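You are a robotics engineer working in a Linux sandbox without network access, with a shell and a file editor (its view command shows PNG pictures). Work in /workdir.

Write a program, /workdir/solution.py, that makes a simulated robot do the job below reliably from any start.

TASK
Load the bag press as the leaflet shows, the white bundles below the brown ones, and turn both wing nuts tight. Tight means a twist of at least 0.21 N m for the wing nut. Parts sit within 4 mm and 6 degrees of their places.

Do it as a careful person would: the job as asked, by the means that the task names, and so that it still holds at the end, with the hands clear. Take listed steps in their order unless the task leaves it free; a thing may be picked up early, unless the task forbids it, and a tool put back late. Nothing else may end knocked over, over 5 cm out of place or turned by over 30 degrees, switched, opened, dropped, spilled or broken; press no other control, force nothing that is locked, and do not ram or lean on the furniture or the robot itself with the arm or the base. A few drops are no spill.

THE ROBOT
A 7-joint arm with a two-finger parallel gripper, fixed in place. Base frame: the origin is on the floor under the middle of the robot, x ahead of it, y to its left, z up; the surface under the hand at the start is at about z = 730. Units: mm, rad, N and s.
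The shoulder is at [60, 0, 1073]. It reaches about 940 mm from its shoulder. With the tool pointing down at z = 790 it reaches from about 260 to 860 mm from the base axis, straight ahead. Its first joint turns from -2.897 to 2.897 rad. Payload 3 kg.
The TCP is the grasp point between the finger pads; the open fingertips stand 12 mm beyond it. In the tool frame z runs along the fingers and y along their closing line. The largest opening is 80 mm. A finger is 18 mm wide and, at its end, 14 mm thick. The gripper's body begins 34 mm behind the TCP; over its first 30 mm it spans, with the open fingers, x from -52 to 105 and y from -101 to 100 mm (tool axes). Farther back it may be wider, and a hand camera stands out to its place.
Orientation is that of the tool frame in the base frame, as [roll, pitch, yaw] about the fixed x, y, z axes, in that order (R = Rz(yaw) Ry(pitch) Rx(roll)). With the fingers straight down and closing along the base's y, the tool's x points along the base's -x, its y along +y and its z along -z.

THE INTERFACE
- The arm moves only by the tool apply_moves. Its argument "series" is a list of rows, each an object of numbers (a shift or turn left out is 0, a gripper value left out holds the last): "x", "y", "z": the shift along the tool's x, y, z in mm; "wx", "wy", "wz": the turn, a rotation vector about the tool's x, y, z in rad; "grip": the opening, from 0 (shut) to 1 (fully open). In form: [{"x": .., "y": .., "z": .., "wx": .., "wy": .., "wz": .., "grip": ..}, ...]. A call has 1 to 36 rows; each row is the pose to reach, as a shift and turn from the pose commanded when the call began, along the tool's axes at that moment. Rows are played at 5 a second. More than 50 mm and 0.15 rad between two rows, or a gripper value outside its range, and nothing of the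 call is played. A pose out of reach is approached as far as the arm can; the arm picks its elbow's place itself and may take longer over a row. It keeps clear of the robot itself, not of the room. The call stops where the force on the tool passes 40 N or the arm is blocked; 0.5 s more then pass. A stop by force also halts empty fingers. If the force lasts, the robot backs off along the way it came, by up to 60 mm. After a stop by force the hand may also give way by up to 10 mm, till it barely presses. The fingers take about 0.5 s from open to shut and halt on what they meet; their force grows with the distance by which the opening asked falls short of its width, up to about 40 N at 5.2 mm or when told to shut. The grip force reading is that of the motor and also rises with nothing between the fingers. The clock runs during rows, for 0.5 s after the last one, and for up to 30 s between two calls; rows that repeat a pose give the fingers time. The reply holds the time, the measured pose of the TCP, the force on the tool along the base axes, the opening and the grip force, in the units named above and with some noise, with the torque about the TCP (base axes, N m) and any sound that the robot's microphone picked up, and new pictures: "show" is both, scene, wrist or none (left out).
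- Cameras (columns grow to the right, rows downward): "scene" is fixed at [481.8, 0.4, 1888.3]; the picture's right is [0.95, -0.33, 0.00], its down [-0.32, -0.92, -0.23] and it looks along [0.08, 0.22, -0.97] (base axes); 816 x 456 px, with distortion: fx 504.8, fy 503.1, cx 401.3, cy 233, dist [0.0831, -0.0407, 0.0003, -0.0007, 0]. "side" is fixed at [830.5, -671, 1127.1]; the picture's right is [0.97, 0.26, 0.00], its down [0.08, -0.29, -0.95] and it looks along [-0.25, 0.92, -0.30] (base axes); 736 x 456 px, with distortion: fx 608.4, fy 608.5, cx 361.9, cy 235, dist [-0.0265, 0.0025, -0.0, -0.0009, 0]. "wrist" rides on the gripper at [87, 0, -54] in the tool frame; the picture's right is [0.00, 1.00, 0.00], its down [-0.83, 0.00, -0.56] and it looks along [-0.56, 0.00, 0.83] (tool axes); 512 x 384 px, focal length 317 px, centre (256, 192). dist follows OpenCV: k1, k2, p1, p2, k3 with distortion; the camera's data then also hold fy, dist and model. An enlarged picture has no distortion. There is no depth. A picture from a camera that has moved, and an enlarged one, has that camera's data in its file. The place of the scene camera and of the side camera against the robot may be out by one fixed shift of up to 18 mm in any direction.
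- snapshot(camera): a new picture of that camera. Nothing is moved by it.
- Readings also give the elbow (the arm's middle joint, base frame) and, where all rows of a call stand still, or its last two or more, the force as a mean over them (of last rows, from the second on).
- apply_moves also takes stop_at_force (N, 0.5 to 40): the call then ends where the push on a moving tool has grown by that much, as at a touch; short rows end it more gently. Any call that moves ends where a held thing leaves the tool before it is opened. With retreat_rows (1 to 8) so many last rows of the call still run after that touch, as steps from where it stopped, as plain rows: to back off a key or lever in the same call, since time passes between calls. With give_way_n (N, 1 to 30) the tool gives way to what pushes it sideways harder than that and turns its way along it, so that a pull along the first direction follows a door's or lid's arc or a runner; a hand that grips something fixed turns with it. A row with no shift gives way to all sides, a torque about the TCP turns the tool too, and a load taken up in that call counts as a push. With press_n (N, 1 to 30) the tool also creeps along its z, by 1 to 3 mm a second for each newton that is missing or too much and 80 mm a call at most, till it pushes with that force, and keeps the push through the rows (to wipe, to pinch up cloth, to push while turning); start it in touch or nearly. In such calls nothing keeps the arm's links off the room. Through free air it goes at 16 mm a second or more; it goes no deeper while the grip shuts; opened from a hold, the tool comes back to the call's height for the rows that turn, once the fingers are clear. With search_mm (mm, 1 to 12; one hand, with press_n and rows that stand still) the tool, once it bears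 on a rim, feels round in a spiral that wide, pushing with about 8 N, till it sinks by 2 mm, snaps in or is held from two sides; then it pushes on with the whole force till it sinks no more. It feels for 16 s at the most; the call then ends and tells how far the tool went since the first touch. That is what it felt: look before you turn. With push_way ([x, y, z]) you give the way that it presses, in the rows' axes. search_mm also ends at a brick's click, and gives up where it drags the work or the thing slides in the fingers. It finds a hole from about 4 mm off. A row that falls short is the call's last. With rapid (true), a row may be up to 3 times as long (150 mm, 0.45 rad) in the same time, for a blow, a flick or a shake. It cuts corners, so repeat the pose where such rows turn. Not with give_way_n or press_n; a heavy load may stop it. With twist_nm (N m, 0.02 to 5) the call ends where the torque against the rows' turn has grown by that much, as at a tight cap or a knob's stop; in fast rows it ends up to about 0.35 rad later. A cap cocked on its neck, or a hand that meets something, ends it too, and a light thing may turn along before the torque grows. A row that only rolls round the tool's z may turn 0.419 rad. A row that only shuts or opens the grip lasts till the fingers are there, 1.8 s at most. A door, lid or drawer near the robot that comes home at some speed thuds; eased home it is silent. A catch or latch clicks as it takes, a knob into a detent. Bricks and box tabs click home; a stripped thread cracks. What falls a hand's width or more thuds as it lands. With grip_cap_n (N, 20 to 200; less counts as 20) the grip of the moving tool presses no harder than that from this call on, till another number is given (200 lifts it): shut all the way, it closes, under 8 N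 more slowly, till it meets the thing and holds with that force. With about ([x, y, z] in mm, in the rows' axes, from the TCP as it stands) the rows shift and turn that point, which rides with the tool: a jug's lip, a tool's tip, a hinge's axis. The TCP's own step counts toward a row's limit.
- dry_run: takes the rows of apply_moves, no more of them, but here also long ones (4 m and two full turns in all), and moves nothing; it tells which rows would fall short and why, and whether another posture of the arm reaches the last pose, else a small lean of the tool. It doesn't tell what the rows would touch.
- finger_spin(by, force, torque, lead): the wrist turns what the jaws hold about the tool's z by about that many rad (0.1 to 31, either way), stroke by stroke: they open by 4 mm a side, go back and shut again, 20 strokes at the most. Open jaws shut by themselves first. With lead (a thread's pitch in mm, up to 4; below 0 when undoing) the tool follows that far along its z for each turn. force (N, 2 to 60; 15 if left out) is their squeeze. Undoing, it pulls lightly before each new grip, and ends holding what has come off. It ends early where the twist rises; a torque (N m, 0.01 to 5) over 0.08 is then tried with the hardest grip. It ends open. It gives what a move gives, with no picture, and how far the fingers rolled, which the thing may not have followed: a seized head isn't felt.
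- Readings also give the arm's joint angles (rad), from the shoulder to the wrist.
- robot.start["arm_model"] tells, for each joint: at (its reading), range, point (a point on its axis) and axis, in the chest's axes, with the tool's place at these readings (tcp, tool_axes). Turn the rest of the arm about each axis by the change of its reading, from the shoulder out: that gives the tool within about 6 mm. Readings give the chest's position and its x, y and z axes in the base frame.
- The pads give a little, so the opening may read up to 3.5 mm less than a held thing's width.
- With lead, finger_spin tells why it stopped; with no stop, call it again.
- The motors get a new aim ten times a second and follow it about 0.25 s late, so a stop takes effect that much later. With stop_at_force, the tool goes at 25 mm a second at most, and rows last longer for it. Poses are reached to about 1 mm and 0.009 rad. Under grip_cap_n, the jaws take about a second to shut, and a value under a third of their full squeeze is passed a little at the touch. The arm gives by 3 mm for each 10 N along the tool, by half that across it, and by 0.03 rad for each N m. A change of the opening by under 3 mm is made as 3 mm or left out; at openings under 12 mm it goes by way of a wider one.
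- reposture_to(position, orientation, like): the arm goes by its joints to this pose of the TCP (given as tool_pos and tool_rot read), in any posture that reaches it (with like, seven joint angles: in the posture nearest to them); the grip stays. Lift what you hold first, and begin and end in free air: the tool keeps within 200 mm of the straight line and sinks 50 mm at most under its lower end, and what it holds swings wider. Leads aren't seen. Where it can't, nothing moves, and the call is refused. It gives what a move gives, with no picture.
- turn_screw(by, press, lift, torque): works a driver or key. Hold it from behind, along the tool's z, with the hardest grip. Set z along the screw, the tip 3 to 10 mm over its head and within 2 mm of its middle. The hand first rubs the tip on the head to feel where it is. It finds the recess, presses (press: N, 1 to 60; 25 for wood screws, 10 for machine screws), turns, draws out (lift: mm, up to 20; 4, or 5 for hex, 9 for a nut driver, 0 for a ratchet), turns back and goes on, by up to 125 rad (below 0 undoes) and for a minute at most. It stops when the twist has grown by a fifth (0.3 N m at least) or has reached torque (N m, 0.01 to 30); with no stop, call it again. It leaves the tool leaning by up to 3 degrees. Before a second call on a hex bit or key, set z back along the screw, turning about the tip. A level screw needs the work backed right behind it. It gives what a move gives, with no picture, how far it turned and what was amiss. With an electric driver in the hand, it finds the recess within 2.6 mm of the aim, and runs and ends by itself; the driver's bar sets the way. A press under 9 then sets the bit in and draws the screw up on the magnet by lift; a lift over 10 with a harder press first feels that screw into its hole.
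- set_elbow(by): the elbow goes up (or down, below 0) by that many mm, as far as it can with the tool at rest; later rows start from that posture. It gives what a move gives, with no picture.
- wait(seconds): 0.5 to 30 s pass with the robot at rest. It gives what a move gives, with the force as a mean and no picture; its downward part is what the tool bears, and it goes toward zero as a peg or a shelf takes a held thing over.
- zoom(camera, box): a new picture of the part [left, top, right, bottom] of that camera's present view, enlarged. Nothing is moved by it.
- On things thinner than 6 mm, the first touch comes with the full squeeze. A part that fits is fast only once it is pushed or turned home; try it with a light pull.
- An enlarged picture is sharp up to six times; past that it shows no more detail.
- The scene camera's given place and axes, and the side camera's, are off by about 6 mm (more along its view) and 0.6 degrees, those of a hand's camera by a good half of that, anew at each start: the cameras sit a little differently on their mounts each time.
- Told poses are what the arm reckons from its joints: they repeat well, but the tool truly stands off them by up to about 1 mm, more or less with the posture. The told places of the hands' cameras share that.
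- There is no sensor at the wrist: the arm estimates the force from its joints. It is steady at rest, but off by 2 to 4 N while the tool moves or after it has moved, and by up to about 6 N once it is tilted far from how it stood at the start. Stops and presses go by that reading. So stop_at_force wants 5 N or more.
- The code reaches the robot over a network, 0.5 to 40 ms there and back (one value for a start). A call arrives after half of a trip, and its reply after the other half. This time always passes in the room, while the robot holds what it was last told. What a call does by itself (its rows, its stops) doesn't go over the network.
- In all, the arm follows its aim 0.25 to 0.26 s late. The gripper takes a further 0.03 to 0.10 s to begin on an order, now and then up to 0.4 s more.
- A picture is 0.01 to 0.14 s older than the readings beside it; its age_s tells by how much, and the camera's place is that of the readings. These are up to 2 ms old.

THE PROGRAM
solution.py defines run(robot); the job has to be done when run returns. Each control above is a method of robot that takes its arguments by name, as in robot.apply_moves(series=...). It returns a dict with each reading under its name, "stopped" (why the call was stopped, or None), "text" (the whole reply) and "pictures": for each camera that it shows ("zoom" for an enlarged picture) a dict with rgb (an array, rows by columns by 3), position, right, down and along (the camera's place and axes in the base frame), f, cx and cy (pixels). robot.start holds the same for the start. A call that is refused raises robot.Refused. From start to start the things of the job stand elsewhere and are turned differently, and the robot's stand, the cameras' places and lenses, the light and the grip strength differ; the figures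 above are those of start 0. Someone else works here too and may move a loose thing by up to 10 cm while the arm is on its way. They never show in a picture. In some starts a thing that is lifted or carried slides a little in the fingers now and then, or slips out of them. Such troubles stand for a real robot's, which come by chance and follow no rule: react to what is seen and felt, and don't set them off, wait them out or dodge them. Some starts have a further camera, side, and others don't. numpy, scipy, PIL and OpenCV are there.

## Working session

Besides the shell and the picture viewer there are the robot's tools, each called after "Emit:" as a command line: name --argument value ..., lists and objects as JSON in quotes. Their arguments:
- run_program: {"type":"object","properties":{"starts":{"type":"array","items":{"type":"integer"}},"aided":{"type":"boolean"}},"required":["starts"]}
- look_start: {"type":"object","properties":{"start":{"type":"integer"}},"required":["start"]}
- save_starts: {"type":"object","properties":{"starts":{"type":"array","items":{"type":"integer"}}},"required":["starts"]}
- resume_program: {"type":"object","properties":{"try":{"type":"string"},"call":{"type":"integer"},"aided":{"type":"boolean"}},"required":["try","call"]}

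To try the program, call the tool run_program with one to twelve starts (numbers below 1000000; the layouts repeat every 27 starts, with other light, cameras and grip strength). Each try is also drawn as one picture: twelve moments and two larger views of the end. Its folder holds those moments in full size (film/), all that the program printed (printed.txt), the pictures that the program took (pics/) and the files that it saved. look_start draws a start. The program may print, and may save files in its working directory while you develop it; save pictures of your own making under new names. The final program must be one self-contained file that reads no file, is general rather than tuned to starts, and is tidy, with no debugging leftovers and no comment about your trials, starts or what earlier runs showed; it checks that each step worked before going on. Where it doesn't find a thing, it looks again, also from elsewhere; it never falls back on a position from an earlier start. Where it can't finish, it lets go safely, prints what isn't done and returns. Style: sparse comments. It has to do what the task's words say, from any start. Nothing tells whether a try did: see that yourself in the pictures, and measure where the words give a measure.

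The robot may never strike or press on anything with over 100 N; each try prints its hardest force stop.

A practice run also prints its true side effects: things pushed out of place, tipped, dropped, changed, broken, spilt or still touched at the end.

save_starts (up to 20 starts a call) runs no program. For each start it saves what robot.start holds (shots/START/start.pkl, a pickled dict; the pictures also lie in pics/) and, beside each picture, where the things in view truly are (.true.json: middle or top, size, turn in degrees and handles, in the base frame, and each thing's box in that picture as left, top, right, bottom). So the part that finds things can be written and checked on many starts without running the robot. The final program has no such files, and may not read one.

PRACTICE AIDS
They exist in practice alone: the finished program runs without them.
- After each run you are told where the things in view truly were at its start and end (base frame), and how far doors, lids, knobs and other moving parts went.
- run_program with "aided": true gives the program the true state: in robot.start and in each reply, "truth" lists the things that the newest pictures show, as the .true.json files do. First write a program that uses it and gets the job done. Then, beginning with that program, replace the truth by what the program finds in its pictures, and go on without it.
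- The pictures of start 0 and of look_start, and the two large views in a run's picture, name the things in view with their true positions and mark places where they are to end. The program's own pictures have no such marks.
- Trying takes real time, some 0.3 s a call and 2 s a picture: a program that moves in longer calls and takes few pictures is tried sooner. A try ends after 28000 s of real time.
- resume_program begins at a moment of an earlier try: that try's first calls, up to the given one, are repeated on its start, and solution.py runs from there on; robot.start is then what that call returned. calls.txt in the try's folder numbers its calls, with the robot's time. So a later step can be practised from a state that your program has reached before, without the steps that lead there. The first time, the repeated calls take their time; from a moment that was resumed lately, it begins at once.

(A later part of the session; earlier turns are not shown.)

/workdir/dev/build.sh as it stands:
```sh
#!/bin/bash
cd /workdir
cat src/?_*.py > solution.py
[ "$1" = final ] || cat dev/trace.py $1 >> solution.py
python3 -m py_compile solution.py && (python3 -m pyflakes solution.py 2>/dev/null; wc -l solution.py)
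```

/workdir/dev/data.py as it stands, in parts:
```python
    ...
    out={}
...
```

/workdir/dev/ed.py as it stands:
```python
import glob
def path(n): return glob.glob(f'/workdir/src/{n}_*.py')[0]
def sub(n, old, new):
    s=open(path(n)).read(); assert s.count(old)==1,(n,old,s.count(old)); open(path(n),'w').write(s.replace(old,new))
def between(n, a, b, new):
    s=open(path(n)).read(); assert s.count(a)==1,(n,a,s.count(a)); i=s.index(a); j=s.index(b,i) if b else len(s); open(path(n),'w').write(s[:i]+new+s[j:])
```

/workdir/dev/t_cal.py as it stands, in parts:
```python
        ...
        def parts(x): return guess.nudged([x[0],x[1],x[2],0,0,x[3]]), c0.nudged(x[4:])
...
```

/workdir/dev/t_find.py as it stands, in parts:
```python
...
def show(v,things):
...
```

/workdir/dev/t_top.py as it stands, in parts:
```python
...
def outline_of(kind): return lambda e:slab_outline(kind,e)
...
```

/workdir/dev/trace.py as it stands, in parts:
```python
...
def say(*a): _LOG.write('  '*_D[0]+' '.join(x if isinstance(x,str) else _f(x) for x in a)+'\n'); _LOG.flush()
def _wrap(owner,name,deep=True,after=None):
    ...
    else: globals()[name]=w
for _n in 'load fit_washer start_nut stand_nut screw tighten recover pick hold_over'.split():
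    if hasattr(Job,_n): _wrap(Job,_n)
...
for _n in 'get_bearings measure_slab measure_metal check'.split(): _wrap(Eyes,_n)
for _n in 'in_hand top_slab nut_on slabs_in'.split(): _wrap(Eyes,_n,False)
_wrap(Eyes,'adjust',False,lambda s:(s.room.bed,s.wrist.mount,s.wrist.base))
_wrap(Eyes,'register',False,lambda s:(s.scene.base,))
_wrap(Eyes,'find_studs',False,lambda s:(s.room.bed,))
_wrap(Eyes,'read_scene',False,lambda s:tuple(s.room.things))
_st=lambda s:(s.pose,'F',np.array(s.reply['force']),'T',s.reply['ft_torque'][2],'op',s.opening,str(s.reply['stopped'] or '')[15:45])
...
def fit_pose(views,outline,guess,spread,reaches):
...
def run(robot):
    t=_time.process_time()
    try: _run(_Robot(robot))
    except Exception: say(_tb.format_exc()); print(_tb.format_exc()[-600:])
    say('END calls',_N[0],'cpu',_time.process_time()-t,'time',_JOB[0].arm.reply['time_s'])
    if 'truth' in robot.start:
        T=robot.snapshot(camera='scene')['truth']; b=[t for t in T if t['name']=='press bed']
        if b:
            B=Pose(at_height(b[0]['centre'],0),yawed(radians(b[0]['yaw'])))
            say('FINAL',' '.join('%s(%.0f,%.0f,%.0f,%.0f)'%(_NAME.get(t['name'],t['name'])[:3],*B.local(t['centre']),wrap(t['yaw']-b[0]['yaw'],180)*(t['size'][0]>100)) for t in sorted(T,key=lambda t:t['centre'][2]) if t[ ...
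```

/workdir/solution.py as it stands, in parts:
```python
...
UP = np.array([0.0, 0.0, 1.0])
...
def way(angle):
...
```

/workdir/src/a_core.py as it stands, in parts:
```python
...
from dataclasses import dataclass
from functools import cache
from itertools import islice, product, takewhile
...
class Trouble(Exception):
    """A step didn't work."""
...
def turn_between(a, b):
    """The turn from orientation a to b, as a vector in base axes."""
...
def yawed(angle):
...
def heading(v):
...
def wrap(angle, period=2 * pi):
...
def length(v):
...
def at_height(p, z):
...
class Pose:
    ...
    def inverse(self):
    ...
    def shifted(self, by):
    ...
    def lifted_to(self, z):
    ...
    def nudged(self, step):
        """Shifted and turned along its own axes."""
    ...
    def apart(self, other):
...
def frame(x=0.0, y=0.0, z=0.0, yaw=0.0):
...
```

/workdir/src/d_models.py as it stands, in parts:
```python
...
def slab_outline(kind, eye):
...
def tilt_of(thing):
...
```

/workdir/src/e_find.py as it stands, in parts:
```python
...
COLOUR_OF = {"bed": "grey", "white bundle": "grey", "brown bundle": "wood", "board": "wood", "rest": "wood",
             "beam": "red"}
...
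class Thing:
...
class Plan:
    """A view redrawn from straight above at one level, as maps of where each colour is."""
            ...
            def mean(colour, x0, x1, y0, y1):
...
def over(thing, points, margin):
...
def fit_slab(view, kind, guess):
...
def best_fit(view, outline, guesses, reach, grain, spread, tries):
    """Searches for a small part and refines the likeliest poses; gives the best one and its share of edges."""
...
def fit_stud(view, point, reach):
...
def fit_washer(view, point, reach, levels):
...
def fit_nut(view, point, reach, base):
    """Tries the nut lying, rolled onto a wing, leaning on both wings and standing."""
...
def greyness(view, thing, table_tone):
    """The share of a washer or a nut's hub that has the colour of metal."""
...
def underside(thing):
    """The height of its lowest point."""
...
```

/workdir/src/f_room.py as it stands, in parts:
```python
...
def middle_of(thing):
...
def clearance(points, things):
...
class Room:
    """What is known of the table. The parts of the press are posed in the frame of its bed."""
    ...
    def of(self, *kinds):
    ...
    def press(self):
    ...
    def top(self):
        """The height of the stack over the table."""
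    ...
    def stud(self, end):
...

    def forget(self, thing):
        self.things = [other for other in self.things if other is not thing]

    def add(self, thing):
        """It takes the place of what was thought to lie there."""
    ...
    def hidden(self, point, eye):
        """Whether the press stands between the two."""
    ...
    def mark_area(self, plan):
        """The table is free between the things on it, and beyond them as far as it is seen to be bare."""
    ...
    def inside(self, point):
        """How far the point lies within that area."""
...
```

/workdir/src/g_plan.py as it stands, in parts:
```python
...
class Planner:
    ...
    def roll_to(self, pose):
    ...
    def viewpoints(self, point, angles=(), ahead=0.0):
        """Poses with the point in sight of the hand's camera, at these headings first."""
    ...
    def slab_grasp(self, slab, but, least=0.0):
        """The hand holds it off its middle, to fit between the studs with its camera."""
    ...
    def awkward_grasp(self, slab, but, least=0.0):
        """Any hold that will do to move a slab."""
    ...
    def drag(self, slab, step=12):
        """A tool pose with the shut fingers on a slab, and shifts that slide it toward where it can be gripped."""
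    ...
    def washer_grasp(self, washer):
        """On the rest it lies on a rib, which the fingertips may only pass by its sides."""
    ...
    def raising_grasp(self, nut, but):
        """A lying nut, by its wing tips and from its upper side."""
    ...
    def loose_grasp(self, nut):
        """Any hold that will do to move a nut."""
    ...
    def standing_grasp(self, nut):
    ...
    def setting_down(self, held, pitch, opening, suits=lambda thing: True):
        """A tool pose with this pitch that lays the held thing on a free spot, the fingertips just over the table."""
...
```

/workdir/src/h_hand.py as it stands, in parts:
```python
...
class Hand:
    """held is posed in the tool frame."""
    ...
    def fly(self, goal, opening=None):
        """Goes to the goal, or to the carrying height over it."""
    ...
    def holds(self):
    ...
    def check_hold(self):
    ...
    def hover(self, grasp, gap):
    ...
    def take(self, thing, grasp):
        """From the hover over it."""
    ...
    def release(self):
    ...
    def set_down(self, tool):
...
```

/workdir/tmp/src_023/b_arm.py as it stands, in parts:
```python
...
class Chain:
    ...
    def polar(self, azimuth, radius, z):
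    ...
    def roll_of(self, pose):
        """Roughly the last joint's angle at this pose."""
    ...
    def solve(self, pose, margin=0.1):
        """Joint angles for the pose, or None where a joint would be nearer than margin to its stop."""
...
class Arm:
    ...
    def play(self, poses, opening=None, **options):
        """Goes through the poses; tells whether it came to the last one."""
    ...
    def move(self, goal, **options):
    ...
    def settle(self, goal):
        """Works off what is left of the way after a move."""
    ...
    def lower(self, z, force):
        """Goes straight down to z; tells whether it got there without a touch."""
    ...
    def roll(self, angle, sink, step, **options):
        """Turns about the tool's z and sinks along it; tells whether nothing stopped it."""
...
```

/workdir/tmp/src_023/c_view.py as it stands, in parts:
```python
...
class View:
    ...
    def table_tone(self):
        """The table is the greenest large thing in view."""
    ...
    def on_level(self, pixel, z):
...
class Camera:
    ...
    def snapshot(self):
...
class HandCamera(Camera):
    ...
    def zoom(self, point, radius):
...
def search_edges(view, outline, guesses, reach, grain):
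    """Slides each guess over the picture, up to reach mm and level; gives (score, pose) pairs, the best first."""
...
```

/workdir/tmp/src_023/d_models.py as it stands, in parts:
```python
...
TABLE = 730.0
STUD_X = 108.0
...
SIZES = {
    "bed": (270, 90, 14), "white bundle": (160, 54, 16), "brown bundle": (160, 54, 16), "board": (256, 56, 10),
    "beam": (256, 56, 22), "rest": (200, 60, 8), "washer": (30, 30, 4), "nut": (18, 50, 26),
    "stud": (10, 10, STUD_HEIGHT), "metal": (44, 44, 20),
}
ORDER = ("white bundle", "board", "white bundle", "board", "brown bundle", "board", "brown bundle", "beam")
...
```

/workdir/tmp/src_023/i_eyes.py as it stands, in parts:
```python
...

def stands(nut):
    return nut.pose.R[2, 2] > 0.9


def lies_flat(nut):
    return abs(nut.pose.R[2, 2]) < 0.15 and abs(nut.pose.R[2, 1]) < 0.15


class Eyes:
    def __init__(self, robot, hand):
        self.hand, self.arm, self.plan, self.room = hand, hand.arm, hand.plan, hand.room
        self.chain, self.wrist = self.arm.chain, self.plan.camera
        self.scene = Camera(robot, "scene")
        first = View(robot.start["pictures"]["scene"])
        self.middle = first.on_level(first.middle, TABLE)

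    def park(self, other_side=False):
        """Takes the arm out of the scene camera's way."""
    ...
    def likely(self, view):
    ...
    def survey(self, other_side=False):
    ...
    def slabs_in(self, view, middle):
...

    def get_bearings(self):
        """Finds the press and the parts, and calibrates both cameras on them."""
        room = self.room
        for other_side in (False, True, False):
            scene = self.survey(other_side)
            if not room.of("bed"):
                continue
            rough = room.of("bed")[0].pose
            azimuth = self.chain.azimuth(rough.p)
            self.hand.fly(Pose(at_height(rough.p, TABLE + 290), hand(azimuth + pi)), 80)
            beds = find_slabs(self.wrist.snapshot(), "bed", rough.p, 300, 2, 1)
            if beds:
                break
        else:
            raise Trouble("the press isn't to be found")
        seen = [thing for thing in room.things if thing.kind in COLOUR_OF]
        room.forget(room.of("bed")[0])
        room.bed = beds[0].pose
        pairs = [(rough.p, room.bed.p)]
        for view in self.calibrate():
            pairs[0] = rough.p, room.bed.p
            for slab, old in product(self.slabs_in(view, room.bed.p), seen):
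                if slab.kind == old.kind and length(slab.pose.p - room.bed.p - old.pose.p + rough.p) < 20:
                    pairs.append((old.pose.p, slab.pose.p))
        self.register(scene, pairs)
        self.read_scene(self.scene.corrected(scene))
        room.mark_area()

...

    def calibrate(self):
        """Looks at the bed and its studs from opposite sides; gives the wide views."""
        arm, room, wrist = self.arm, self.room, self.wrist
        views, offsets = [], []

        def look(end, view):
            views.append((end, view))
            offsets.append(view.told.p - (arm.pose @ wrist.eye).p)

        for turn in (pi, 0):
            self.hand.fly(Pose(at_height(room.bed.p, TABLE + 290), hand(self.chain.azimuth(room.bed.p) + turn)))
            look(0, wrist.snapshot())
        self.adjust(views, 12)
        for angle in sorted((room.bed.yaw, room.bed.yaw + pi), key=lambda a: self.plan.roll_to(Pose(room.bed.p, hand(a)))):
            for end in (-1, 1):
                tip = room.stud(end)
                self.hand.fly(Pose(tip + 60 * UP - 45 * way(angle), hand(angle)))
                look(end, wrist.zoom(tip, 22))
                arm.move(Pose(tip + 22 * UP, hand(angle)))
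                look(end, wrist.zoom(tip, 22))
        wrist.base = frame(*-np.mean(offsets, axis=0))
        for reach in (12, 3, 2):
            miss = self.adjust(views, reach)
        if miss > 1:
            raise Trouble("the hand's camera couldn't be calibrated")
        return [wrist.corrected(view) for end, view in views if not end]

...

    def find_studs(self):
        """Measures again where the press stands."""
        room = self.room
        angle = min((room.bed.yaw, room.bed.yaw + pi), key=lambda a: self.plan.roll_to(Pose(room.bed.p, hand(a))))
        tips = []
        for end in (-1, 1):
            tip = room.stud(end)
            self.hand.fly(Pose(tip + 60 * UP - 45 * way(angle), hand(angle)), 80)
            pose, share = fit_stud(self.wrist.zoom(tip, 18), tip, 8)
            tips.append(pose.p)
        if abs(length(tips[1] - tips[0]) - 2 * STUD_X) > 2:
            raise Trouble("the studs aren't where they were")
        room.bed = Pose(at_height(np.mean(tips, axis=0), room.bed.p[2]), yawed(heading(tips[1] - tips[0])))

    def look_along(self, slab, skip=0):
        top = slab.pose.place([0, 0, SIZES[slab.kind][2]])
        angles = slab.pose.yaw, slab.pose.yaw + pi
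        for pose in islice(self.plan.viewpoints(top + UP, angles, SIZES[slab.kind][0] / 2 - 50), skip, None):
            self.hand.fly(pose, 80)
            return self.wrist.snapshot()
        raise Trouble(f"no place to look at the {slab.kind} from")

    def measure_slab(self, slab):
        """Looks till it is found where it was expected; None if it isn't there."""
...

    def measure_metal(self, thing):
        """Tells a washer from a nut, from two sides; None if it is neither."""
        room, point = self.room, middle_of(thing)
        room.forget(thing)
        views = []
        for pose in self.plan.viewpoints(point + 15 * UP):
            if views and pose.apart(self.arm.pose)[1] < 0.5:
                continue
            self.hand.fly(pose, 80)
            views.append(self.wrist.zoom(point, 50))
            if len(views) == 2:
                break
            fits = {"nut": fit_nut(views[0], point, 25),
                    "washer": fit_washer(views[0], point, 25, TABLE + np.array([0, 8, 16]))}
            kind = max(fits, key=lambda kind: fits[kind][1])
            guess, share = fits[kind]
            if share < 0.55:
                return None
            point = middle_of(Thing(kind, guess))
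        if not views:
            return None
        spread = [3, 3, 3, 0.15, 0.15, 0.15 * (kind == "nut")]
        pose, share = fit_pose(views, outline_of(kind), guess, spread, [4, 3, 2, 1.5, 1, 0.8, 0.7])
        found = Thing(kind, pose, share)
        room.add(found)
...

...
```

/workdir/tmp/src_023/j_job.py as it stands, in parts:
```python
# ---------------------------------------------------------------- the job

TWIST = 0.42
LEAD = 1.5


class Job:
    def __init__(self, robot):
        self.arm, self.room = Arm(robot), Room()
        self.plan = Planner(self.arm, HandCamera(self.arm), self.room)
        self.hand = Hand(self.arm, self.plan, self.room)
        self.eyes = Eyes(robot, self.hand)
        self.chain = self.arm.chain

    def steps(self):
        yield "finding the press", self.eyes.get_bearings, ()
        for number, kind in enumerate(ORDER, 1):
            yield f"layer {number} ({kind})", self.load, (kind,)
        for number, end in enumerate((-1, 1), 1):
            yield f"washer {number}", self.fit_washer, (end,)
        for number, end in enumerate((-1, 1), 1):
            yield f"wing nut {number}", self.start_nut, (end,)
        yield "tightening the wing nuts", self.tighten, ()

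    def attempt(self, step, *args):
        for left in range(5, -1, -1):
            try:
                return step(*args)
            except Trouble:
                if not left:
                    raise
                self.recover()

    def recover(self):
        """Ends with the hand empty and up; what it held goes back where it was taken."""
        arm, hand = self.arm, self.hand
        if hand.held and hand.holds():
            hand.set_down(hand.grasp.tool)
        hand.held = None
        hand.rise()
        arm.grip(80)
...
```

```bash
cd /workdir; cat > tmp/e.py <<'E'
exec(open('/workdir/dev/ed.py').read())
between('i','def stands(nut):','class Eyes:','''def stands(nut):
    return tilt_of(nut) < radians(25)


def lies_level(nut):
    """With both wing tips at one height."""
    return tilt_of(nut) > radians(78) and abs(nut.pose.R[2, 1]) < 0.15


''')
sub('i','''        self.middle = first.on_level(first.middle, TABLE)
''','''        self.middle = first.on_level(first.middle, TABLE)
        self.table_tone = None
''')
sub('i','''        return lambda thing: 260 < self.chain.radius(thing.pose.p) < 960 \\
            and not self.room.hidden(middle_of(thing), view.pose.p)
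''','''        return lambda thing: (260 < self.chain.radius(thing.pose.p) < 960
                              and not self.room.hidden(middle_of(thing), view.pose.p))
''')
sub('i','''    def get_bearings(self):''','''    def look_around(self, point, turn=pi):
        """A wide look with the hand's camera."""
        room = self.room
        angles = [self.chain.azimuth(point) + turn]
        for pose in islice(self.plan.viewpoints(at_height(point, TABLE + 120), angles, 90), 1):
            self.hand.fly(pose, 80)
            view = self.wrist.snapshot()
            for slab in self.slabs_in(view, point):
                room.add(slab)
            for thing in filter(self.likely(view), find_metal(view, point, 300, 1.25, room.things + room.press())):
                if clearance(middle_of(thing), room.of("washer", "nut")) > 8:
                    room.add(thing)

    def get_bearings(self):''')
sub('i','''        room = self.room
        for other_side in (False, True, False):''','''        room = self.room
        room.bed = None
        for other_side in (False, True, False):''')
sub('i','''            pairs[0] = rough.p, room.bed.p
''','''            pairs[0] = rough.p, room.bed.p
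            self.table_tone = view.table_tone()
''')
sub('i','''        room.mark_area()''','''        room.mark_area(Plan(scene, room.bed.p, 1000, TABLE, 4))''')
sub('i','''        for angle in sorted((room.bed.yaw, room.bed.yaw + pi), key=lambda a: self.plan.roll_to(Pose(room.bed.p, hand(a)))):
''','''        for angle in self.along_bed():
''')
sub('i','''    def calibrate(self):''','''    def along_bed(self):
        """Both headings, the handier first."""
        bed = self.room.bed
        return sorted((bed.yaw, bed.yaw + pi), key=lambda angle: self.plan.roll_to(Pose(bed.p, hand(angle))))

    def calibrate(self):''')
between('i','    def find_studs(self):','    def look_along','''    def over_stud(self, end, angle, radius):
        tip = self.room.stud(end)
        self.hand.fly(Pose(tip + 65 * UP - 45 * way(angle), hand(angle)), 80)
        return self.wrist.zoom(tip, radius)

    def stud_tip(self, end, angle):
        pose, share = fit_stud(self.over_stud(end, angle, 18), self.room.stud(end), 8)
        return pose.p if share > 0.4 else None

    def find_bed(self):
        """For when the press has been moved."""
        room = self.room
        angle = self.along_bed()[0]
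        self.hand.fly(Pose(at_height(room.bed.p + 40 * way(angle), TABLE + 380), hand(angle)), 80)
        view = self.wrist.snapshot()
        guesses = [room.bed @ frame(yaw=radians(turn)) for turn in range(-44, 45, 2)]
        pose, share = fit_slab(view, "bed", search_edges(view, outline_of("bed"), guesses, 120, 2)[0][1])
        if share > 0.5:
            room.bed = pose.lifted_to(room.bed.p[2])

    def find_studs(self):
        """Measures again where the press stands."""
        room = self.room
        for _ in range(2):
            angle = self.along_bed()[0]
            a, b = (self.stud_tip(end, angle) for end in (-1, 1))
            if a is not None and b is not None and abs(length(b - a) - 2 * STUD_X) < 2:
                room.bed = Pose(at_height((a + b) / 2, room.bed.p[2]), yawed(heading(b - a)))
                return
            self.find_bed()
        raise Trouble("the studs aren't to be seen")

    def find_stud(self, end):
        """The same, for work at one stud."""
        room = self.room
        for angle in self.along_bed():
            tip = self.stud_tip(end, angle)
            if tip is not None:
                room.bed = room.bed.shifted(tip - room.stud(end))
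                return
            self.find_bed()
        raise Trouble("the stud isn't to be seen")

''')
between('i','    def measure_metal(self',None,'''    def identify(self, view, place):
        """The washer or nut near that place, if there is one."""
        point, floors = middle_of(place), self.room.floors(place.pose.p)
        base = min(floors, key=lambda z: abs(z - place.pose.p[2]))
        things = [Thing("nut", *fit_nut(view, point, 25, base)), Thing("washer", *fit_washer(view, point, 25, floors))]
        things = [thing for thing in things if thing.score > 0.5 and greyness(view, thing, self.table_tone) > 0.45]
        return max(things, key=lambda thing: thing.score, default=None)

    def measure_metal(self, place):
        """Tells a washer from a nut, and measures it from two sides; None if it is neither."""
        room, thing, views = self.room, place, []
        room.forget(place)
        for pose in self.plan.viewpoints(middle_of(place) + 15 * UP):
            if views and pose.apart(self.arm.pose)[1] < 0.5:
                continue
            self.hand.fly(pose, 80)
            views.append(self.wrist.zoom(middle_of(thing), 50))
            if len(views) == 2:
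                break
            thing = self.identify(views[0], place)
            if not thing:
                return None
        if not views:
            return None
        spread = [3, 3, 3, 0.15, 0.15, 0.15 * (thing.kind == "nut")]
        thing.pose, thing.score = fit_pose(views, outline_of(thing.kind), thing.pose, spread, [4, 3, 2, 1.5, 1, 0.8])
        if thing.kind == "washer" and tilt_of(thing) < radians(6):
            thing.pose = frame(*thing.pose.p)
        # Depth is the least certain, so the part is slid along the line of sight onto what it lies on.
        rise = min(np.array(room.floors(middle_of(thing))) - underside(thing), key=abs)
        sight = np.mean([view.pose.p for view in views], axis=0) - middle_of(thing)
        if abs(rise) < 5.5:
            thing.pose = thing.pose.shifted(sight * rise / sight[2])
        room.add(thing)
        return thing

    def check(self, thing):
        """A last look from close above."""
        if thing.kind in COLOUR_OF:
            pose, share = fit_slab(self.wrist.snapshot(), thing.kind, thing.pose)
        else:
            view, spread = self.wrist.zoom(middle_of(thing), 32), [1.5, 1.5, 1.5, 0.03, 0.03, 0.03]
            pose, share = fit_pose([view], outline_of(thing.kind), thing.pose, spread, [3, 2.5, 2, 1.5, 1, 0.7])
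        if share < 0.4 or length(pose.p - thing.pose.p) > 3.5:
            raise Trouble(f"the {thing.kind} isn't where it was")

    def in_hand(self):
        """Measures how the held thing sits in the fingers, where it may have slid or tilted."""
        held, tool = self.hand.held, self.arm.pose
        if held.kind in COLOUR_OF:
            view, spread, reaches = self.wrist.snapshot(), [0, 1, 3, 0, 0.08, 0.02], [4, 3, 2, 1.2, 0.8, 0.5]
        else:
            tilt = 0.1 if held.kind == "washer" else 0.01
            view, spread, reaches = self.wrist.zoom(tool.p, 28), [2, 2, 2, tilt, tilt, 0], [2.5, 2, 1.5, 1, 0.7, 0.5]
        slides = [frame().nudged([0, 0, z, 0, pitch, 0]) for z, pitch in ((0, 0), (3, 0), (-3, 0), (0, 0.1), (0, -0.1))]
        fits = [fit_pose([view], outline_of(held.kind), tool @ slide @ held.pose, spread, reaches) for slide in slides]
        pose, share = max(fits, key=lambda pair: pair[1] - 0.04 * (pair is not fits[0]))
        if share > (0.55 if held.kind == "nut" else 0.75):
            held.pose = tool.inverse() @ pose
        return share

    def top_slab(self, kind):
        """A new slab of this kind on the stack, if there is one."""
        expected = self.room.bed @ frame(z=self.room.top())
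        view = self.look_along(Thing(kind, expected))
        guesses = [expected @ frame(yaw=radians(turn)) for turn in range(-30, 31, 2)]
        _, pose = search_edges(view, outline_of(kind), guesses, 30, 1.2)[0]
        pose, _ = fit_pose([view], outline_of(kind), pose, [4, 4, 1, 0, 0, 0.03], [3, 2, 1.5, 1.2])

        def cross_edges(eye):
            points, tangents = slab_outline(kind, eye)
            across = np.abs(tangents[:, 0]) < 1
            return points[across], tangents[across]

        _, share = fit_pose([view], cross_edges, pose, [0.1, 0, 0, 0, 0, 0], [1.2])
        return Thing(kind, pose, share) if share > 0.52 else None

    def washer_on(self, end):
        seat = self.room.seat(end)
        view = self.over_stud(end, self.along_bed()[0], 36)
        pose, share = fit_washer(view, seat, 6, [seat[2]])
        return share > 0.5 and length(pose.p - seat) < 4

    def nut_on(self, end):
        """The nut on a stud, if there is one."""
        room = self.room
        tip = room.stud(end)
        view = self.over_stud(end, self.chain.azimuth(tip) + pi + 1.5, 40)
        guesses = [frame(*tip[:2], z, radians(turn)) for turn in range(0, 180, 6) for z in tip[2] - np.array([3, 7, 11])]
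        nut = Thing("nut", *best_fit(view, nut_outline, guesses, 8, 0.5, [2, 2, 3, 0.01, 0.01, 0.1], 4))
        if nut.score < 0.4 or greyness(view, nut, self.table_tone) < 0.45:
            return None
        room.bed = room.bed.shifted(at_height(nut.pose.p - tip, 0))
        return nut


''')
sub('f','''    def forget(self, thing):''','''    def seat(self, end):
        """Where the stud leaves the stack."""
        return self.bed.place([end * STUD_X, 0, self.top()])

    def forget(self, thing):''')
open(path('j'),'w').write('''# ---------------------------------------------------------------- the job

TWIST = 0.42
LEAD = 1.5
ATTEMPTS = 8


class Job:
    """lost is where the hand last missed or lost a part."""

    def __init__(self, robot):
        self.arm, self.room = Arm(robot), Room()
        self.chain = self.arm.chain
        self.plan = Planner(self.arm, HandCamera(self.arm), self.room)
        self.hand = Hand(self.arm, self.plan, self.room)
        self.eyes = Eyes(robot, self.hand)
        self.lost = None

    def steps(self):
        """Each has a name, an action and a test of its outcome."""
        yield "finding the press", self.eyes.get_bearings, None
        for number, kind in enumerate(ORDER, 1):
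            yield f"layer {number} ({kind})", partial(self.lay_slab, kind), partial(self.slab_laid, kind)
        for number, end in enumerate((-1, 1), 1):
            yield f"washer {number}", partial(self.put_washer, end), partial(self.eyes.washer_on, end)
        for number, end in enumerate((-1, 1), 1):
            yield f"wing nut {number}", partial(self.put_nut, end), partial(self.nut_down, end)
        yield "tightening the wing nuts", self.tighten, None

    def attempt(self, action, test):
        self.lost, reason = None, "it didn't pass its check"
        for _ in range(ATTEMPTS):
            try:
                action()
                if not test:
                    return
            except Trouble as trouble:
                reason = trouble
                self.recover()
            with suppress(Trouble):
                if test and test():
                    return
        raise Trouble(reason)

    def recover(self):
        """Ends with the hand empty and up; what it held goes back where it was taken."""
        arm, hand = self.arm, self.hand
        with suppress(Trouble):
            if hand.held and hand.holds():
                hand.set_down(hand.grasp.tool)
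        if hand.held and hand.holds():
            arm.lower(TABLE + 16, 7)
            hand.release()
        hand.held, self.lost = None, at_height(arm.pose.p, TABLE)
        with suppress(Trouble):
            hand.rise()
        arm.grip(80)

    def searches(self, near):
        """Ever wider ways to look for a part."""
        eyes, room = self.eyes, self.room
        if near is not None:
            eyes.look_around(near)
        yield
        yield eyes.survey()
        azimuth = self.chain.azimuth(room.bed.p)
        for turn, radius in product(range(-54, 55, 27), (400, 620)):
            point = self.chain.polar(azimuth + radians(turn), radius, TABLE)
            if room.inside(point) > -120:
                yield eyes.look_around(point)
        for turn in (0, pi / 2, -pi / 2):
            yield eyes.look_around(room.bed.p, turn)
        yield eyes.survey(other_side=True)

    def find_slab(self, kind):
        """One that fell comes first, since it may lie on other parts."""
        def order(slab):
            if self.lost is not None:
                return 0, length(slab.pose.p - self.lost)
            return not self.plan.slab_grasp(slab, slab), self.chain.radius(slab.pose.p)

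        for _ in self.searches(self.lost):
            for place in sorted(self.room.of(kind), key=order):
                slab = self.eyes.measure_slab(place)
                if slab:
                    return slab
        raise Trouble(f"no {kind} is to be found")

    def find_metal(self, kind, grasp_for):
        room, tried = self.room, []
        rests = room.of("rest")

        def odds(thing):
            on_rest = any(over(rest, thing.pose.p, 5) for rest in rests)
            off_table = max(0, -room.inside(thing.pose.p))
            return thing.kind == kind, off_table < 100, on_rest == (kind == "washer"), thing.score - off_table / 200

        near = rests[0].pose.p if self.lost is None and kind == "washer" and rests and not room.of(kind) else self.lost
        for _ in self.searches(near):
            for place in sorted(room.of(kind, "metal"), key=odds, reverse=True):
                if sum(length((place.pose.p - point)[:2]) < 20 for point in tried) < 2:
                    tried.append(place.pose.p)
                    thing = self.eyes.measure_metal(place)
                    if thing and thing.kind == kind and grasp_for(thing):
                        return thing
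        raise Trouble(f"no {kind} is to be found within reach")

    def pick(self, thing, grasp):
        if not grasp:
            raise Trouble(f"there is no room to get at the {thing.kind}")
        self.hand.hover(grasp, 42 if thing.kind in COLOUR_OF else 32)
        self.eyes.check(thing)
        self.hand.take(thing, grasp)

    def pick_slab(self, kind):
        """One that is hard to get at is first slid or moved to a handier place."""
        hand, plan = self.hand, self.plan
        slab = self.find_slab(kind)
        for _ in range(8):
            grasp = plan.slab_grasp(slab, slab)
            if grasp:
                return self.pick(slab, grasp)
            slide = plan.drag(slab)
            if slide:
                hand.drag(slab, *slide)
            else:
                grasp = plan.awkward_grasp(slab, slab)
                self.pick(slab, grasp)
                tool = plan.setting_down(hand.held, grasp.pitch, 70, lambda laid: plan.slab_grasp(laid, None, 3))
                slab = hand.set_down(tool)
            slab = self.eyes.measure_slab(slab) or self.find_slab(kind)
        raise Trouble(f"the {kind} can't be brought into reach")

    def hold_over(self, targets, gap):
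        """Brings the held thing over the handiest target, gap above the studs; gives the tool's pose at the target."""
        held = self.hand.held
        targets = [target for target in targets if self.plan.reaches(target @ held.pose.inverse())]
        if not targets:
            raise Trouble("the press is out of reach")
        target = min(targets, key=lambda target: self.plan.roll_to(target @ held.pose.inverse()))
        self.hand.fly(target @ held.pose.inverse())
        if "bundle" not in held.kind:
            self.eyes.in_hand()
        tool = target @ held.pose.inverse()
        self.arm.settle(tool.shifted((self.room.stud(1)[2] + gap - target.p[2]) * UP))
        return tool

    def put_down(self, z, margin):
        self.arm.lower(z, 8)
        self.hand.check_hold()
        if self.arm.pose.p[2] > z + margin:
            raise Trouble(f"the {self.hand.held.kind} doesn't go down")
        self.hand.release()
        self.hand.rise()

    def lay_slab(self, kind):
        room = self.room
        askew = [slab for slab in room.of(kind) if over(room.press()[0], slab.pose.p, 0) and slab.pose.p[2] > TABLE + 5]
        if askew:
            room.forget(askew[0])
            self.pick(askew[0], self.plan.slab_grasp(askew[0], None))
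        else:
            self.pick_slab(kind)
        tool = self.hold_over([room.bed @ frame(z=room.top(), yaw=end) for end in (0, pi)], 4)
        self.put_down(tool.p[2] - 2, 7 if "bundle" in kind else 5)

    def slab_laid(self, kind):
        room = self.room
        self.eyes.find_studs()
        slab = self.eyes.top_slab(kind)
        if not slab:
            return False
        pose = room.bed.inverse() @ slab.pose
        if length(pose.p[:2]) > (2.4 if "bundle" in kind else 3.5) or abs(wrap(pose.yaw, pi)) > radians(2.5):
            room.add(slab)
            return False
        room.things = [thing for thing in room.things if not over(slab, thing.pose.p, 0)]
        room.parts.append(Thing(kind, frame(z=room.top())))
        return True

    def put_washer(self, end):
        self.eyes.find_stud(end)
        washer = self.find_metal("washer", self.plan.washer_grasp)
        self.pick(washer, self.plan.washer_grasp(washer))
        tool = self.hold_over([Pose(self.room.seat(end), yawed(radians(turn))) for turn in range(0, 360, 15)], 3)
        self.put_down(tool.p[2] + 1, 4)

    def raise_nut(self, nut, grasp):
        """Tips a nut up as far as the hand can; one that leans on its wings is only laid flat."""
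        hand = self.hand
        self.pick(nut, grasp)
        turn = tilt_of(nut) - radians(88) if tilt_of(nut) > radians(100) else radians(75)
        pitch = np.clip(grasp.pitch - np.sign(grasp.pitch) * turn, radians(-28), radians(45))
        tool = self.plan.setting_down(hand.held, pitch, 64)
        return hand.set_down(tool.shifted(max(0, TABLE - underside(Thing("nut", tool @ hand.held.pose))) * UP))

    def stand_nut(self):
        """Gets a nut upright on the table, by way of a handier place where need be."""
        hand, plan = self.hand, self.plan
        nut = self.find_metal("nut", plan.loose_grasp)
        for _ in range(8):
            if stands(nut) and (grasp := plan.standing_grasp(nut)):
                return nut, grasp
            if lies_level(nut) and (grasp := plan.raising_grasp(nut, nut)):
                nut = self.raise_nut(nut, grasp)
            else:
                grasp = plan.loose_grasp(nut)
                self.pick(nut, grasp)
                nut = hand.set_down(plan.setting_down(hand.held, grasp.pitch, 64, lambda laid: (
                    plan.standing_grasp(laid) if stands(laid) else plan.raising_grasp(laid, None))))
            self.lost = nut.pose.p
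            nut = self.eyes.measure_metal(nut)
            if not nut or nut.kind != "nut":
                nut = self.find_metal("nut", plan.loose_grasp)
        raise Trouble("the nut won't stand")

    def start_nut(self, end):
        arm, hand, room = self.arm, self.hand, self.room
        self.eyes.find_stud(end)
        self.pick(*self.stand_nut())
        tip = room.stud(end)
        wound_back = hand_at(self.chain.azimuth(tip) + pi + 3.1)
        tool = self.hold_over([Pose(tip, yawed(heading(wound_back @ hand.held.pose.R[:, 0])))], 3)
        arm.lower(tool.p[2] - 4, 7)
        hand.check_hold()
        arm.roll(4.9, 0, 0.25, press_n=6)
        pressed = arm.pose.p[2]
        arm.play([arm.aim.shifted(rise * UP) for rise in (1, 2, 3, 3.5, 3.5)])
        if arm.pose.p[2] > pressed + 9:
            raise Trouble("the nut doesn't take on the thread")
        arm.move(arm.aim.lifted_to(pressed + 1))
        hand.release()
        hand.rise()

    def put_nut(self, end):
        if not self.eyes.nut_on(end):
            self.start_nut(end)
        self.screw(end, 5, 0.4)

    def nut_down(self, end):
        nut = self.eyes.nut_on(end)
        return nut and nut.pose.p[2] < self.room.stud(end)[2] - 3.5

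    def screw(self, end, strokes, step):
        """Turns a nut by its hub, half a turn a stroke; tells whether it stood firm against the twist."""
        arm, chain = self.arm, self.chain
        nut = self.eyes.nut_on(end)
        if not nut:
            raise Trouble("the nut isn't on its stud")
        grip = at_height(nut.pose.p, self.room.seat(end)[2] + SIZES["washer"][2] + 14)
        tools = [Pose(grip, hand_at(nut.pose.yaw + side * pi / 2)) for side in (-1, 1)]
        tool = min(tools, key=lambda tool: (chain.solve(tool, 0.15) is None, chain.roll_of(tool)))
        self.hand.fly(tool, 62)
        arm.settle(tool.shifted(28 * UP))
        if not arm.lower(grip[2], 8) and arm.pose.p[2] > grip[2] + 3:
            raise Trouble("the hand met something over the nut")
        for left in reversed(range(strokes)):
            if not 15 < arm.grip(0, grip_cap_n=200) < 24:
                arm.grip(62)
                raise Trouble("the grip missed the nut's hub")
            start, idle = arm.joints[6], arm.reply["ft_torque"][2]
            angle = min(pi, chain.high[6] - 0.2 - start)
            sink = LEAD * angle / (2 * pi)
            free = arm.roll(angle, sink, step, twist_nm=TWIST)
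            # The fingers slide about 0.6 rad on the hub before they bear on the wings.
            firm = not free and arm.joints[6] - start < 0.85 and arm.reply["ft_torque"][2] - idle > 0.27
            arm.grip(62)
            if not free or not left:
                break
            arm.roll(-pi, -sink, 0.41)
        self.hand.rise()
        return firm

    def tighten(self):
        """By turns, till both nuts stand firm one after the other."""
        before = False
        for end in (-1, 1) * 16:
            firm = self.screw(end, 1, 0.15)
            if firm and before:
                return
            before = firm
        raise Trouble("the nuts don't get tight")


def run(robot):
    job = Job(robot)
    steps = list(job.steps())
    for done, (name, action, test) in enumerate(steps):
        try:
            job.attempt(action, test)
        except (Trouble, robot.Refused) as trouble:
            print(f"Stopped at {name}: {trouble}. Not done: {', '.join(step[0] for step in steps[done:])}.")
            break
    with suppress(Trouble, robot.Refused):
        job.recover()
        job.eyes.park()
''')
sub('a','from functools import cache','from functools import cache, partial')
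import re,glob
for f in glob.glob('src/?_*.py'):
    s=open(f).read(); s=re.sub(r'(?<![\w.])hand\(','hand_at(',s); open(f,'w').write(s)
s=open('dev/trace.py').read()
s=s.replace("'load fit_washer start_nut stand_nut screw tighten recover pick hold_over'","'lay_slab slab_laid put_washer put_nut start_nut raise_nut stand_nut screw tighten recover pick hold_over'")
s=s.replace("'in_hand top_slab nut_on slabs_in'","'top_slab nut_on slabs_in washer_on identify stud_tip'")
s=s.replace("_wrap(Eyes,'find_studs',False","""_wrap(Eyes,'look_around',False,lambda s:tuple(s.room.of('metal')))
_ih=Eyes.in_hand
def _ih2(s):
    a=s.hand.held.pose; r=_ih(s); say('= in_hand',s.hand.held.kind,s.hand.held.pose.p-a.p,np.degrees(turn_between(a.R,s.hand.held.pose.R)),r); return r
Eyes.in_hand=_ih2
def _after(name,who,show):
    fn=globals()[name]
    def w(*a):
        import sys
        r=fn(*a)
        if sys._getframe(1).f_code.co_name in who: say('.',name,show(r))
        return r
    globals()[name]=w
_after('fit_stud',['stud_tip'],lambda r:r[1]); _after('fit_washer',['washer_on','identify'],lambda r:r); _after('fit_nut',['identify'],lambda r:r); _after('best_fit',['nut_on'],lambda r:r); _after('greyness',['nut_on','<listcomp>','identify'],lambda r:r)
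_pl=Arm.play
def _pl2(s,*a,**k):
    import sys
    r=_pl(s,*a,**k)
    if sys._getframe(1).f_code.co_name=='start_nut': say('= pull',*_st(s))
    return r
Arm.play=_pl2
_wrap(Eyes,'find_bed',False,lambda s:(s.room.bed,))
_wrap(Eyes,'find_studs',False""")
s=s.replace("""    if 'truth' in robot.start:""","""    print('calls',_N[0],'troubles:',' | '.join(l.strip()[3:].replace('stopped in row','row').split(';')[0][:60] for l in open('log.txt') if l.strip().startswith('!!'))[:500])
    if 'truth' in robot.start:""")
open('dev/trace.py','w').write(s)
E
python3 tmp/e.py; dev/build.sh; grep -n 'hand(' dev/t_plan.py dev/runlog.py dev/trace.py
```

```text
1910 solution.py
```

```bash
cd /workdir; python3 - <<'E'
exec(open('/workdir/dev/ed.py').read())
sub('i','''        if thing.kind == "washer" and tilt_of(thing) < radians(6):
            thing.pose = frame(*thing.pose.p)''','''        if tilt_of(thing) < radians(6):
            thing.pose = frame(*thing.pose.p, thing.pose.yaw)''')
E
dev/build.sh
```

```text
1910 solution.py
```

Emit:
run_program --starts '[5,8]' --aided true

```text
start 5: the program ran to its end; ended at 1006 s after 699 calls; force stops 0; side effects: none; picture: runs/024_start5/film.png
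truly, at the start (base frame, mm): press bed middle [490.0, 360.0, 801.0], turned -66.0 degrees; white bag bundle middle [185.0, 488.0, 738.0], turned 40.0 degrees; press board middle [611.0, 177.0, 735.0], turned 47.0 degrees; white bag bundle middle [390.0, 244.0, 738.0], turned 132.0 degrees; press board middle [659.0, 110.0, 735.0], turned 46.0 degrees; brown bag bundle middle [255.0, 416.0, 738.0], turned 52.0 degrees; press board middle [807.0, 45.0, 735.0], turned 78.0 degrees; brown bag bundle middle [100.0, 591.0, 738.0], turned 100.0 degrees; press beam middle [691.0, 383.0, 741.0], turned 136.0 degrees; washer middle [346.0, 587.0, 748.0], turned -52.0 degrees; washer middle [381.0, 544.0, 748.0], turned -52.0 degrees; wing nut middle [509.0, 582.0, 739.0], turned -142.0 degrees; wing nut middle [569.0, 506.0, 739.0], turned 125.0 degrees
truly, at the end (base frame, mm): press bed middle [493.0, 358.0, 801.0], turned -67.0 degrees; white bag bundle middle [494.0, 359.0, 776.0], turned -66.0 degrees; press board middle [493.0, 358.0, 788.0], turned 114.0 degrees; white bag bundle middle [494.0, 360.0, 751.0], turned 113.0 degrees; press board middle [493.0, 359.0, 814.0], turned 114.0 degrees; brown bag bundle middle [494.0, 359.0, 801.0], turned -66.0 degrees; press board middle [494.0, 360.0, 764.0], turned 113.0 degrees; brown bag bundle middle [494.0, 359.0, 826.0], turned 114.0 degrees; press beam middle [494.0, 358.0, 845.0], turned 113.0 degrees; washer middle [451.0, 456.0, 859.0], turned 158.0 degrees; washer middle [537.0, 259.0, 857.0], turned -107.0 degrees; wing nut middle [536.0, 259.0, 872.0], turned -58.0 degrees; wing nut middle [450.0, 457.0, 874.0], turned -16.0 degrees
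calls 698 troubles: take row 5: the held thing left the tool

start 8: the program ran to its end; ended at 1035 s after 746 calls; force stops 0; side effects: none; picture: runs/024_start8/film.png
truly, at the start (base frame, mm): press bed middle [403.0, 346.0, 801.0], turned -53.0 degrees; white bag bundle middle [137.0, 476.0, 738.0], turned 57.0 degrees; press board middle [529.0, 165.0, 735.0], turned 41.0 degrees; white bag bundle middle [292.0, 284.0, 738.0], turned -36.0 degrees; press board middle [686.0, 161.0, 735.0], turned 45.0 degrees; brown bag bundle middle [216.0, 428.0, 738.0], turned 46.0 degrees; press board middle [682.0, 33.0, 735.0], turned 53.0 degrees; brown bag bundle middle [63.0, 680.0, 738.0], turned -86.0 degrees; press beam middle [527.0, 453.0, 741.0], turned -34.0 degrees; washer middle [272.0, 583.0, 748.0], turned -45.0 degrees; washer middle [311.0, 544.0, 748.0], turned -45.0 degrees; wing nut middle [382.0, 542.0, 739.0], turned 132.0 degrees; wing nut middle [343.0, 729.0, 739.0], turned -107.0 degrees; washer rest middle [258.0, 598.0, 738.0], turned -45.0 degrees
truly, at the end (base frame, mm): press bed middle [408.0, 343.0, 801.0], turned -55.0 degrees; white bag bundle middle [407.0, 345.0, 777.0], turned -55.0 degrees; press board middle [407.0, 343.0, 764.0], turned -54.0 degrees; white bag bundle middle [408.0, 342.0, 752.0], turned -55.0 degrees; press board middle [408.0, 344.0, 815.0], turned 125.0 degrees; brown bag bundle middle [408.0, 344.0, 802.0], turned -55.0 degrees; press board middle [408.0, 344.0, 790.0], turned 125.0 degrees; brown bag bundle middle [408.0, 344.0, 828.0], turned 125.0 degrees; press beam middle [409.0, 342.0, 847.0], turned -55.0 degrees; washer middle [346.0, 430.0, 862.0], turned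 -171.0 degrees; washer middle [471.0, 254.0, 858.0], turned -77.0 degrees; wing nut middle [345.0, 431.0, 877.0], turned -42.0 degrees; wing nut middle [471.0, 255.0, 873.0], turned -66.0 degrees
Stopped at wing nut 2: the grip missed the nut's hub. Not done: wing nut 2, tightening the wing nuts.
calls 745 troubles: check the board isn't where it was | take row 6: the held thing left the tool | take row 6: the held thing left the tool | screw the grip missed the nut's hub | screw the grip missed the nut's hub | screw the grip missed the nut's hub | screw the grip missed the nut's hub | screw the grip missed the nut's hub | screw the grip missed the nut's hub | screw the grip missed the nut's hub
```

```bash
cd /workdir; dev/lg 024_start8 . 170 | awk '/> put_nut 1/{p=1} p' | grep -vE 'settle|= grip [1-9]|> pick|> take|> check' | head -62; echo; dev/lg 024_start5 'in_hand|\. |pull|roll 4.9|washer_on' 140 | awk '/wash/{p=1} p' | head -50
```

```text
> put_nut 1 #539
. best_fit [<339.8 425.4 868.8 59.5/-0.0/0.0> 0.26]
= nut_on 1
> start_nut 1 #542
. fit_stud 0.84
= stud_tip 1 5.36 -> [342.0, 430.9, 872.0]
> stand_nut #544
> measure_metal metal<383.9 540.1 730.0 0.0>0.50 #544
. fit_nut [<391.5 533.7 737.5 131.3/87.4/-1.9> 0.79]
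. fit_washer [<396.0 549.2 730.0 -0.0/0.0/-0.0> 0.16]
. greyness 1.00
= identify . metal<383.9 540.1 730.0 0.0>0.50 -> nut<391.5 533.7 737.5 131.3/87.4/-1.9>0.79
< measure_metal nut<391.3 532.8 739.0 -159.2/88.1/68.4>0.76
> raise_nut nut<391.3 532.8 739.0 -159.2/88.1/68.4>0.76 G<378.5 546.8 746.6 h-47.6/35.0>62 #550
fit <-0.4 -0.0 -1.2 -0.9/0.8/0.2> 0.85
= lower 746.59 8 -> True <378.4 547.2 746.7 h-47.9/35.0> F [-0.5, -2.0, 2.8] T 0.41 op 62.10 
= grip 0 -> 49.10 <378.4 547.2 746.8 h-47.9/35.0> F [-0.5, -2.0, 2.8] T 0.41 op 49.10 
> set_down <87.9 499.2 754.7 h-30.0/-28.0> #560
= lower 754.74 7 -> False <87.7 499.1 754.8 h-30.1/-28.0> F [1.9, -1.5, 2.0] T 0.39 op 49.10 3: the force on the tool chang
< set_down nut<89.2 498.1 734.0 152.1/26.3/0.8>1.00
< raise_nut nut<89.2 498.1 734.0 152.1/26.3/0.8>1.00
> measure_metal nut<89.2 498.1 734.0 152.1/26.3/0.8>1.00 #566
. fit_nut [<91.7 495.7 731.6 150.4/1.8/-0.3> 0.60]
. fit_washer [<92.0 499.4 730.0 -0.0/0.0/-0.0> 0.35]
. greyness 0.83
= identify . nut<89.2 498.1 734.0 152.1/26.3/0.8>1.00 -> nut<91.7 495.7 731.6 150.4/1.8/-0.3>0.60
< measure_metal nut<91.9 496.0 730.0 149.8>0.66
< stand_nut [nut<91.9 496.0 730.0 149.8>0.66 G<91.9 496.0 749.0 h-30.2/0.0>62]
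fit <-1.2 -0.4 0.6 0.2/0.5/-0.3> 0.69
= lower 749.00 8 -> True <92.6 496.0 748.7 h-30.1/-0.2> F [1.5, 0.1, 2.4] T 0.23 op 62.10 
= grip 0 -> 49.30 <92.6 496.0 748.7 h-30.1/-0.2> F [1.3, 0.1, 2.4] T 0.24 op 49.30 
> hold_over [<342.0 430.9 872.0 -125.7>] 3 #582
truth held wing nut [-0.2, -0.9, 0.1] 0.66 0
= in_hand nut [1.9, 0.2, -0.5] [0.1, -0.0, -0.0] 0.66
< hold_over <341.0 430.0 890.2 h54.4/-0.2>
= lower 886.19 7 -> False <342.0 431.3 887.4 h54.4/-0.2> F [2.0, 0.0, 2.5] T 0.31 op 49.30 2: the force on the tool chang
= roll 4.90 0 0.25 -> True <341.3 431.3 886.3 h133.5/-0.1> F [0.3, -0.2, 6.2] T 0.15 op 49.30 
= pull <341.3 431.3 886.3 h133.8/-0.1> F [1.6, 1.3, -5.4] T 0.14 op 49.30 
> screw 1 5 0.40 #591
. best_fit [<343.2 429.5 871.2 133.9/-0.0/0.0> 0.57]
. greyness 1.00
= nut_on 1 -> nut<343.2 429.5 871.2 133.9/-0.0/0.0>0.57
= lower 877.97 8 -> True <343.7 429.4 877.8 h43.7/0.1> F [0.2, -0.4, 4.5] T 0.46 op 62.10 
= grip 0 -> 27.70 <342.7 430.4 877.9 h43.8/0.2> F [-3.2, 1.2, 3.6] T 0.14 op 27.70 
!! screw the grip missed the nut's hub
> recover #605
. best_fit [<343.6 429.8 871.3 135.8/0.1/-0.0> 0.50]
. greyness 1.00
= nut_on 1 -> nut<343.6 429.8 871.3 135.8/0.1/-0.0>0.50
> put_nut 1 #610
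. best_fit [<343.6 429.6 871.7 134.9/-0.0/-0.0> 0.58]
. greyness 1.00
= nut_on 1 -> nut<343.6 429.6 871.7 134.9/-0.0/-0.0>0.58
> screw 1 5 0.40 #613
. best_fit [<343.7 429.4 871.5 134.9/0.1/-0.0> 0.59]
. greyness 1.00
= nut_on 1 -> nut<343.7 429.4 871.5 134.9/0.1/-0.0>0.59
= lower 877.97 8 -> True <343.3 429.9 877.8 h44.7/0.3> F [1.7, -1.8, 3.8] T 0.31 op 61.80 
= grip 0 -> 27.70 <342.4 430.1 877.8 h44.7/0.0> F [1.1, 0.7, 3.5] T 0.14 op 27.70 
!! screw the grip missed the nut's hub
> recover #625
. best_fit [<343.7 429.5 871.7 135.5/0.0/-0.1> 0.61]

. fit_washer [<379.7 543.6 746.0 0.0> 0.94]
. greyness 0.00
. greyness 1.00
= identify . metal<382.8 547.2 730.0 0.0>0.42 -> washer<379.7 543.6 746.0 0.0>0.94
. fit_washer [<534.4 259.2 860.0 0.0/-0.0/-0.0> 0.32]
= washer_on -1 -> False
. fit_stud 0.88
= slabs_in . [379.2, 543.5, 730.0] -> [rest<332.6 602.4 730.0 128.8>0.63]
. fit_nut [<402.0 529.3 739.1 -144.9/69.5/86.2> 0.55]
. fit_washer [<377.8 542.1 746.0 -0.0/0.0/-0.0> 0.94]
. greyness 0.00
. greyness 1.00
= identify . metal<380.4 546.0 730.0 0.0>0.41 -> washer<377.8 542.1 746.0 -0.0/0.0/-0.0>0.94
= in_hand washer [0.3, -0.1, 0.0] [0.1, -0.2, -0.0] 0.95
. fit_washer [<532.9 261.8 860.0 -0.0/0.0/-0.0> 0.83]
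= washer_on -1 -> True
. fit_stud 0.88
= slabs_in . [332.6, 602.4, 730.0] -> [rest<332.9 602.3 730.0 128.7>0.62]
. fit_nut [<376.2 590.0 745.8 49.3/66.0/-170.3> 0.58]
. fit_washer [<345.4 586.6 746.0 -0.0/-0.0/0.0> 0.92]
. greyness 0.00
. greyness 1.00
= identify . metal<347.6 591.2 730.0 0.0>0.42 -> washer<345.4 586.6 746.0 -0.0/-0.0/0.0>0.92
= in_hand washer [0.7, -0.0, 0.1] [-0.3, -0.3, 0.0] 0.96
. fit_washer [<445.3 457.9 859.9 0.0/-0.0/-0.0> 0.80]
= washer_on 1 -> True
. best_fit [<539.9 258.5 864.1 161.1/-0.1/-0.0> 0.36]
. fit_stud 0.90
. fit_nut [<330.9 889.8 729.1 101.3/9.2/3.1> 0.62]
. fit_washer [<333.0 897.1 730.0 -0.0/-0.0/0.0> 0.43]
. greyness 1.00
= identify . metal<328.8 902.4 730.0 0.0>0.98 -> nut<330.9 889.8 729.1 101.3/9.2/3.1>0.62
. fit_nut [<518.5 589.7 739.0 171.6/88.8/-46.1> 0.82]
. fit_washer [<500.3 593.8 730.0 -0.0/0.0/-0.0> 0.38]
. greyness 1.00
= identify . metal<511.3 583.7 730.0 0.0>0.53 -> nut<518.5 589.7 739.0 171.6/88.8/-46.1>0.82
. fit_nut [<141.0 562.0 739.5 175.9/86.9/-80.1> 0.80]
. fit_washer [<122.2 557.2 730.0 -0.0/-0.0/0.0> 0.28]
. greyness 1.00
= identify . nut<141.5 561.9 739.3 4.1/87.2/109.1>1.00 -> nut<141.0 562.0 739.5 175.9/86.9/-80.1>0.80
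. fit_nut [<138.3 544.5 732.3 48.9/-7.1/-4.4> 0.63]
. fit_washer [<137.3 548.0 730.0 -0.0/0.0/-0.0> 0.46]
. greyness 0.79
= identify . nut<137.0 545.2 733.2 -132.7/18.9/1.0>1.00 -> nut<138.3 544.5 732.3 48.9/-7.1/-4.4>0.63
= in_hand nut [0.6, -0.1, 1.3] [-0.4, -0.1, 0.0] 0.57
= roll 4.90 0 0.25 -> True <533.3 261.6 882.9 h105.8/1.2> F [-2.9, 0.7, 5.0] T 0.07 op 49.70 
= pull <533.2 261.6 882.9 h105.8/1.1> F [1.4, 2.1, -3.2] T 0.06 op 49.70 
. best_fit [<534.3 259.5 870.9 102.9/0.1/-0.0> 0.53]
. greyness 1.00
. best_fit [<534.9 258.1 868.7 101.7/-0.1/0.0> 0.59]
```

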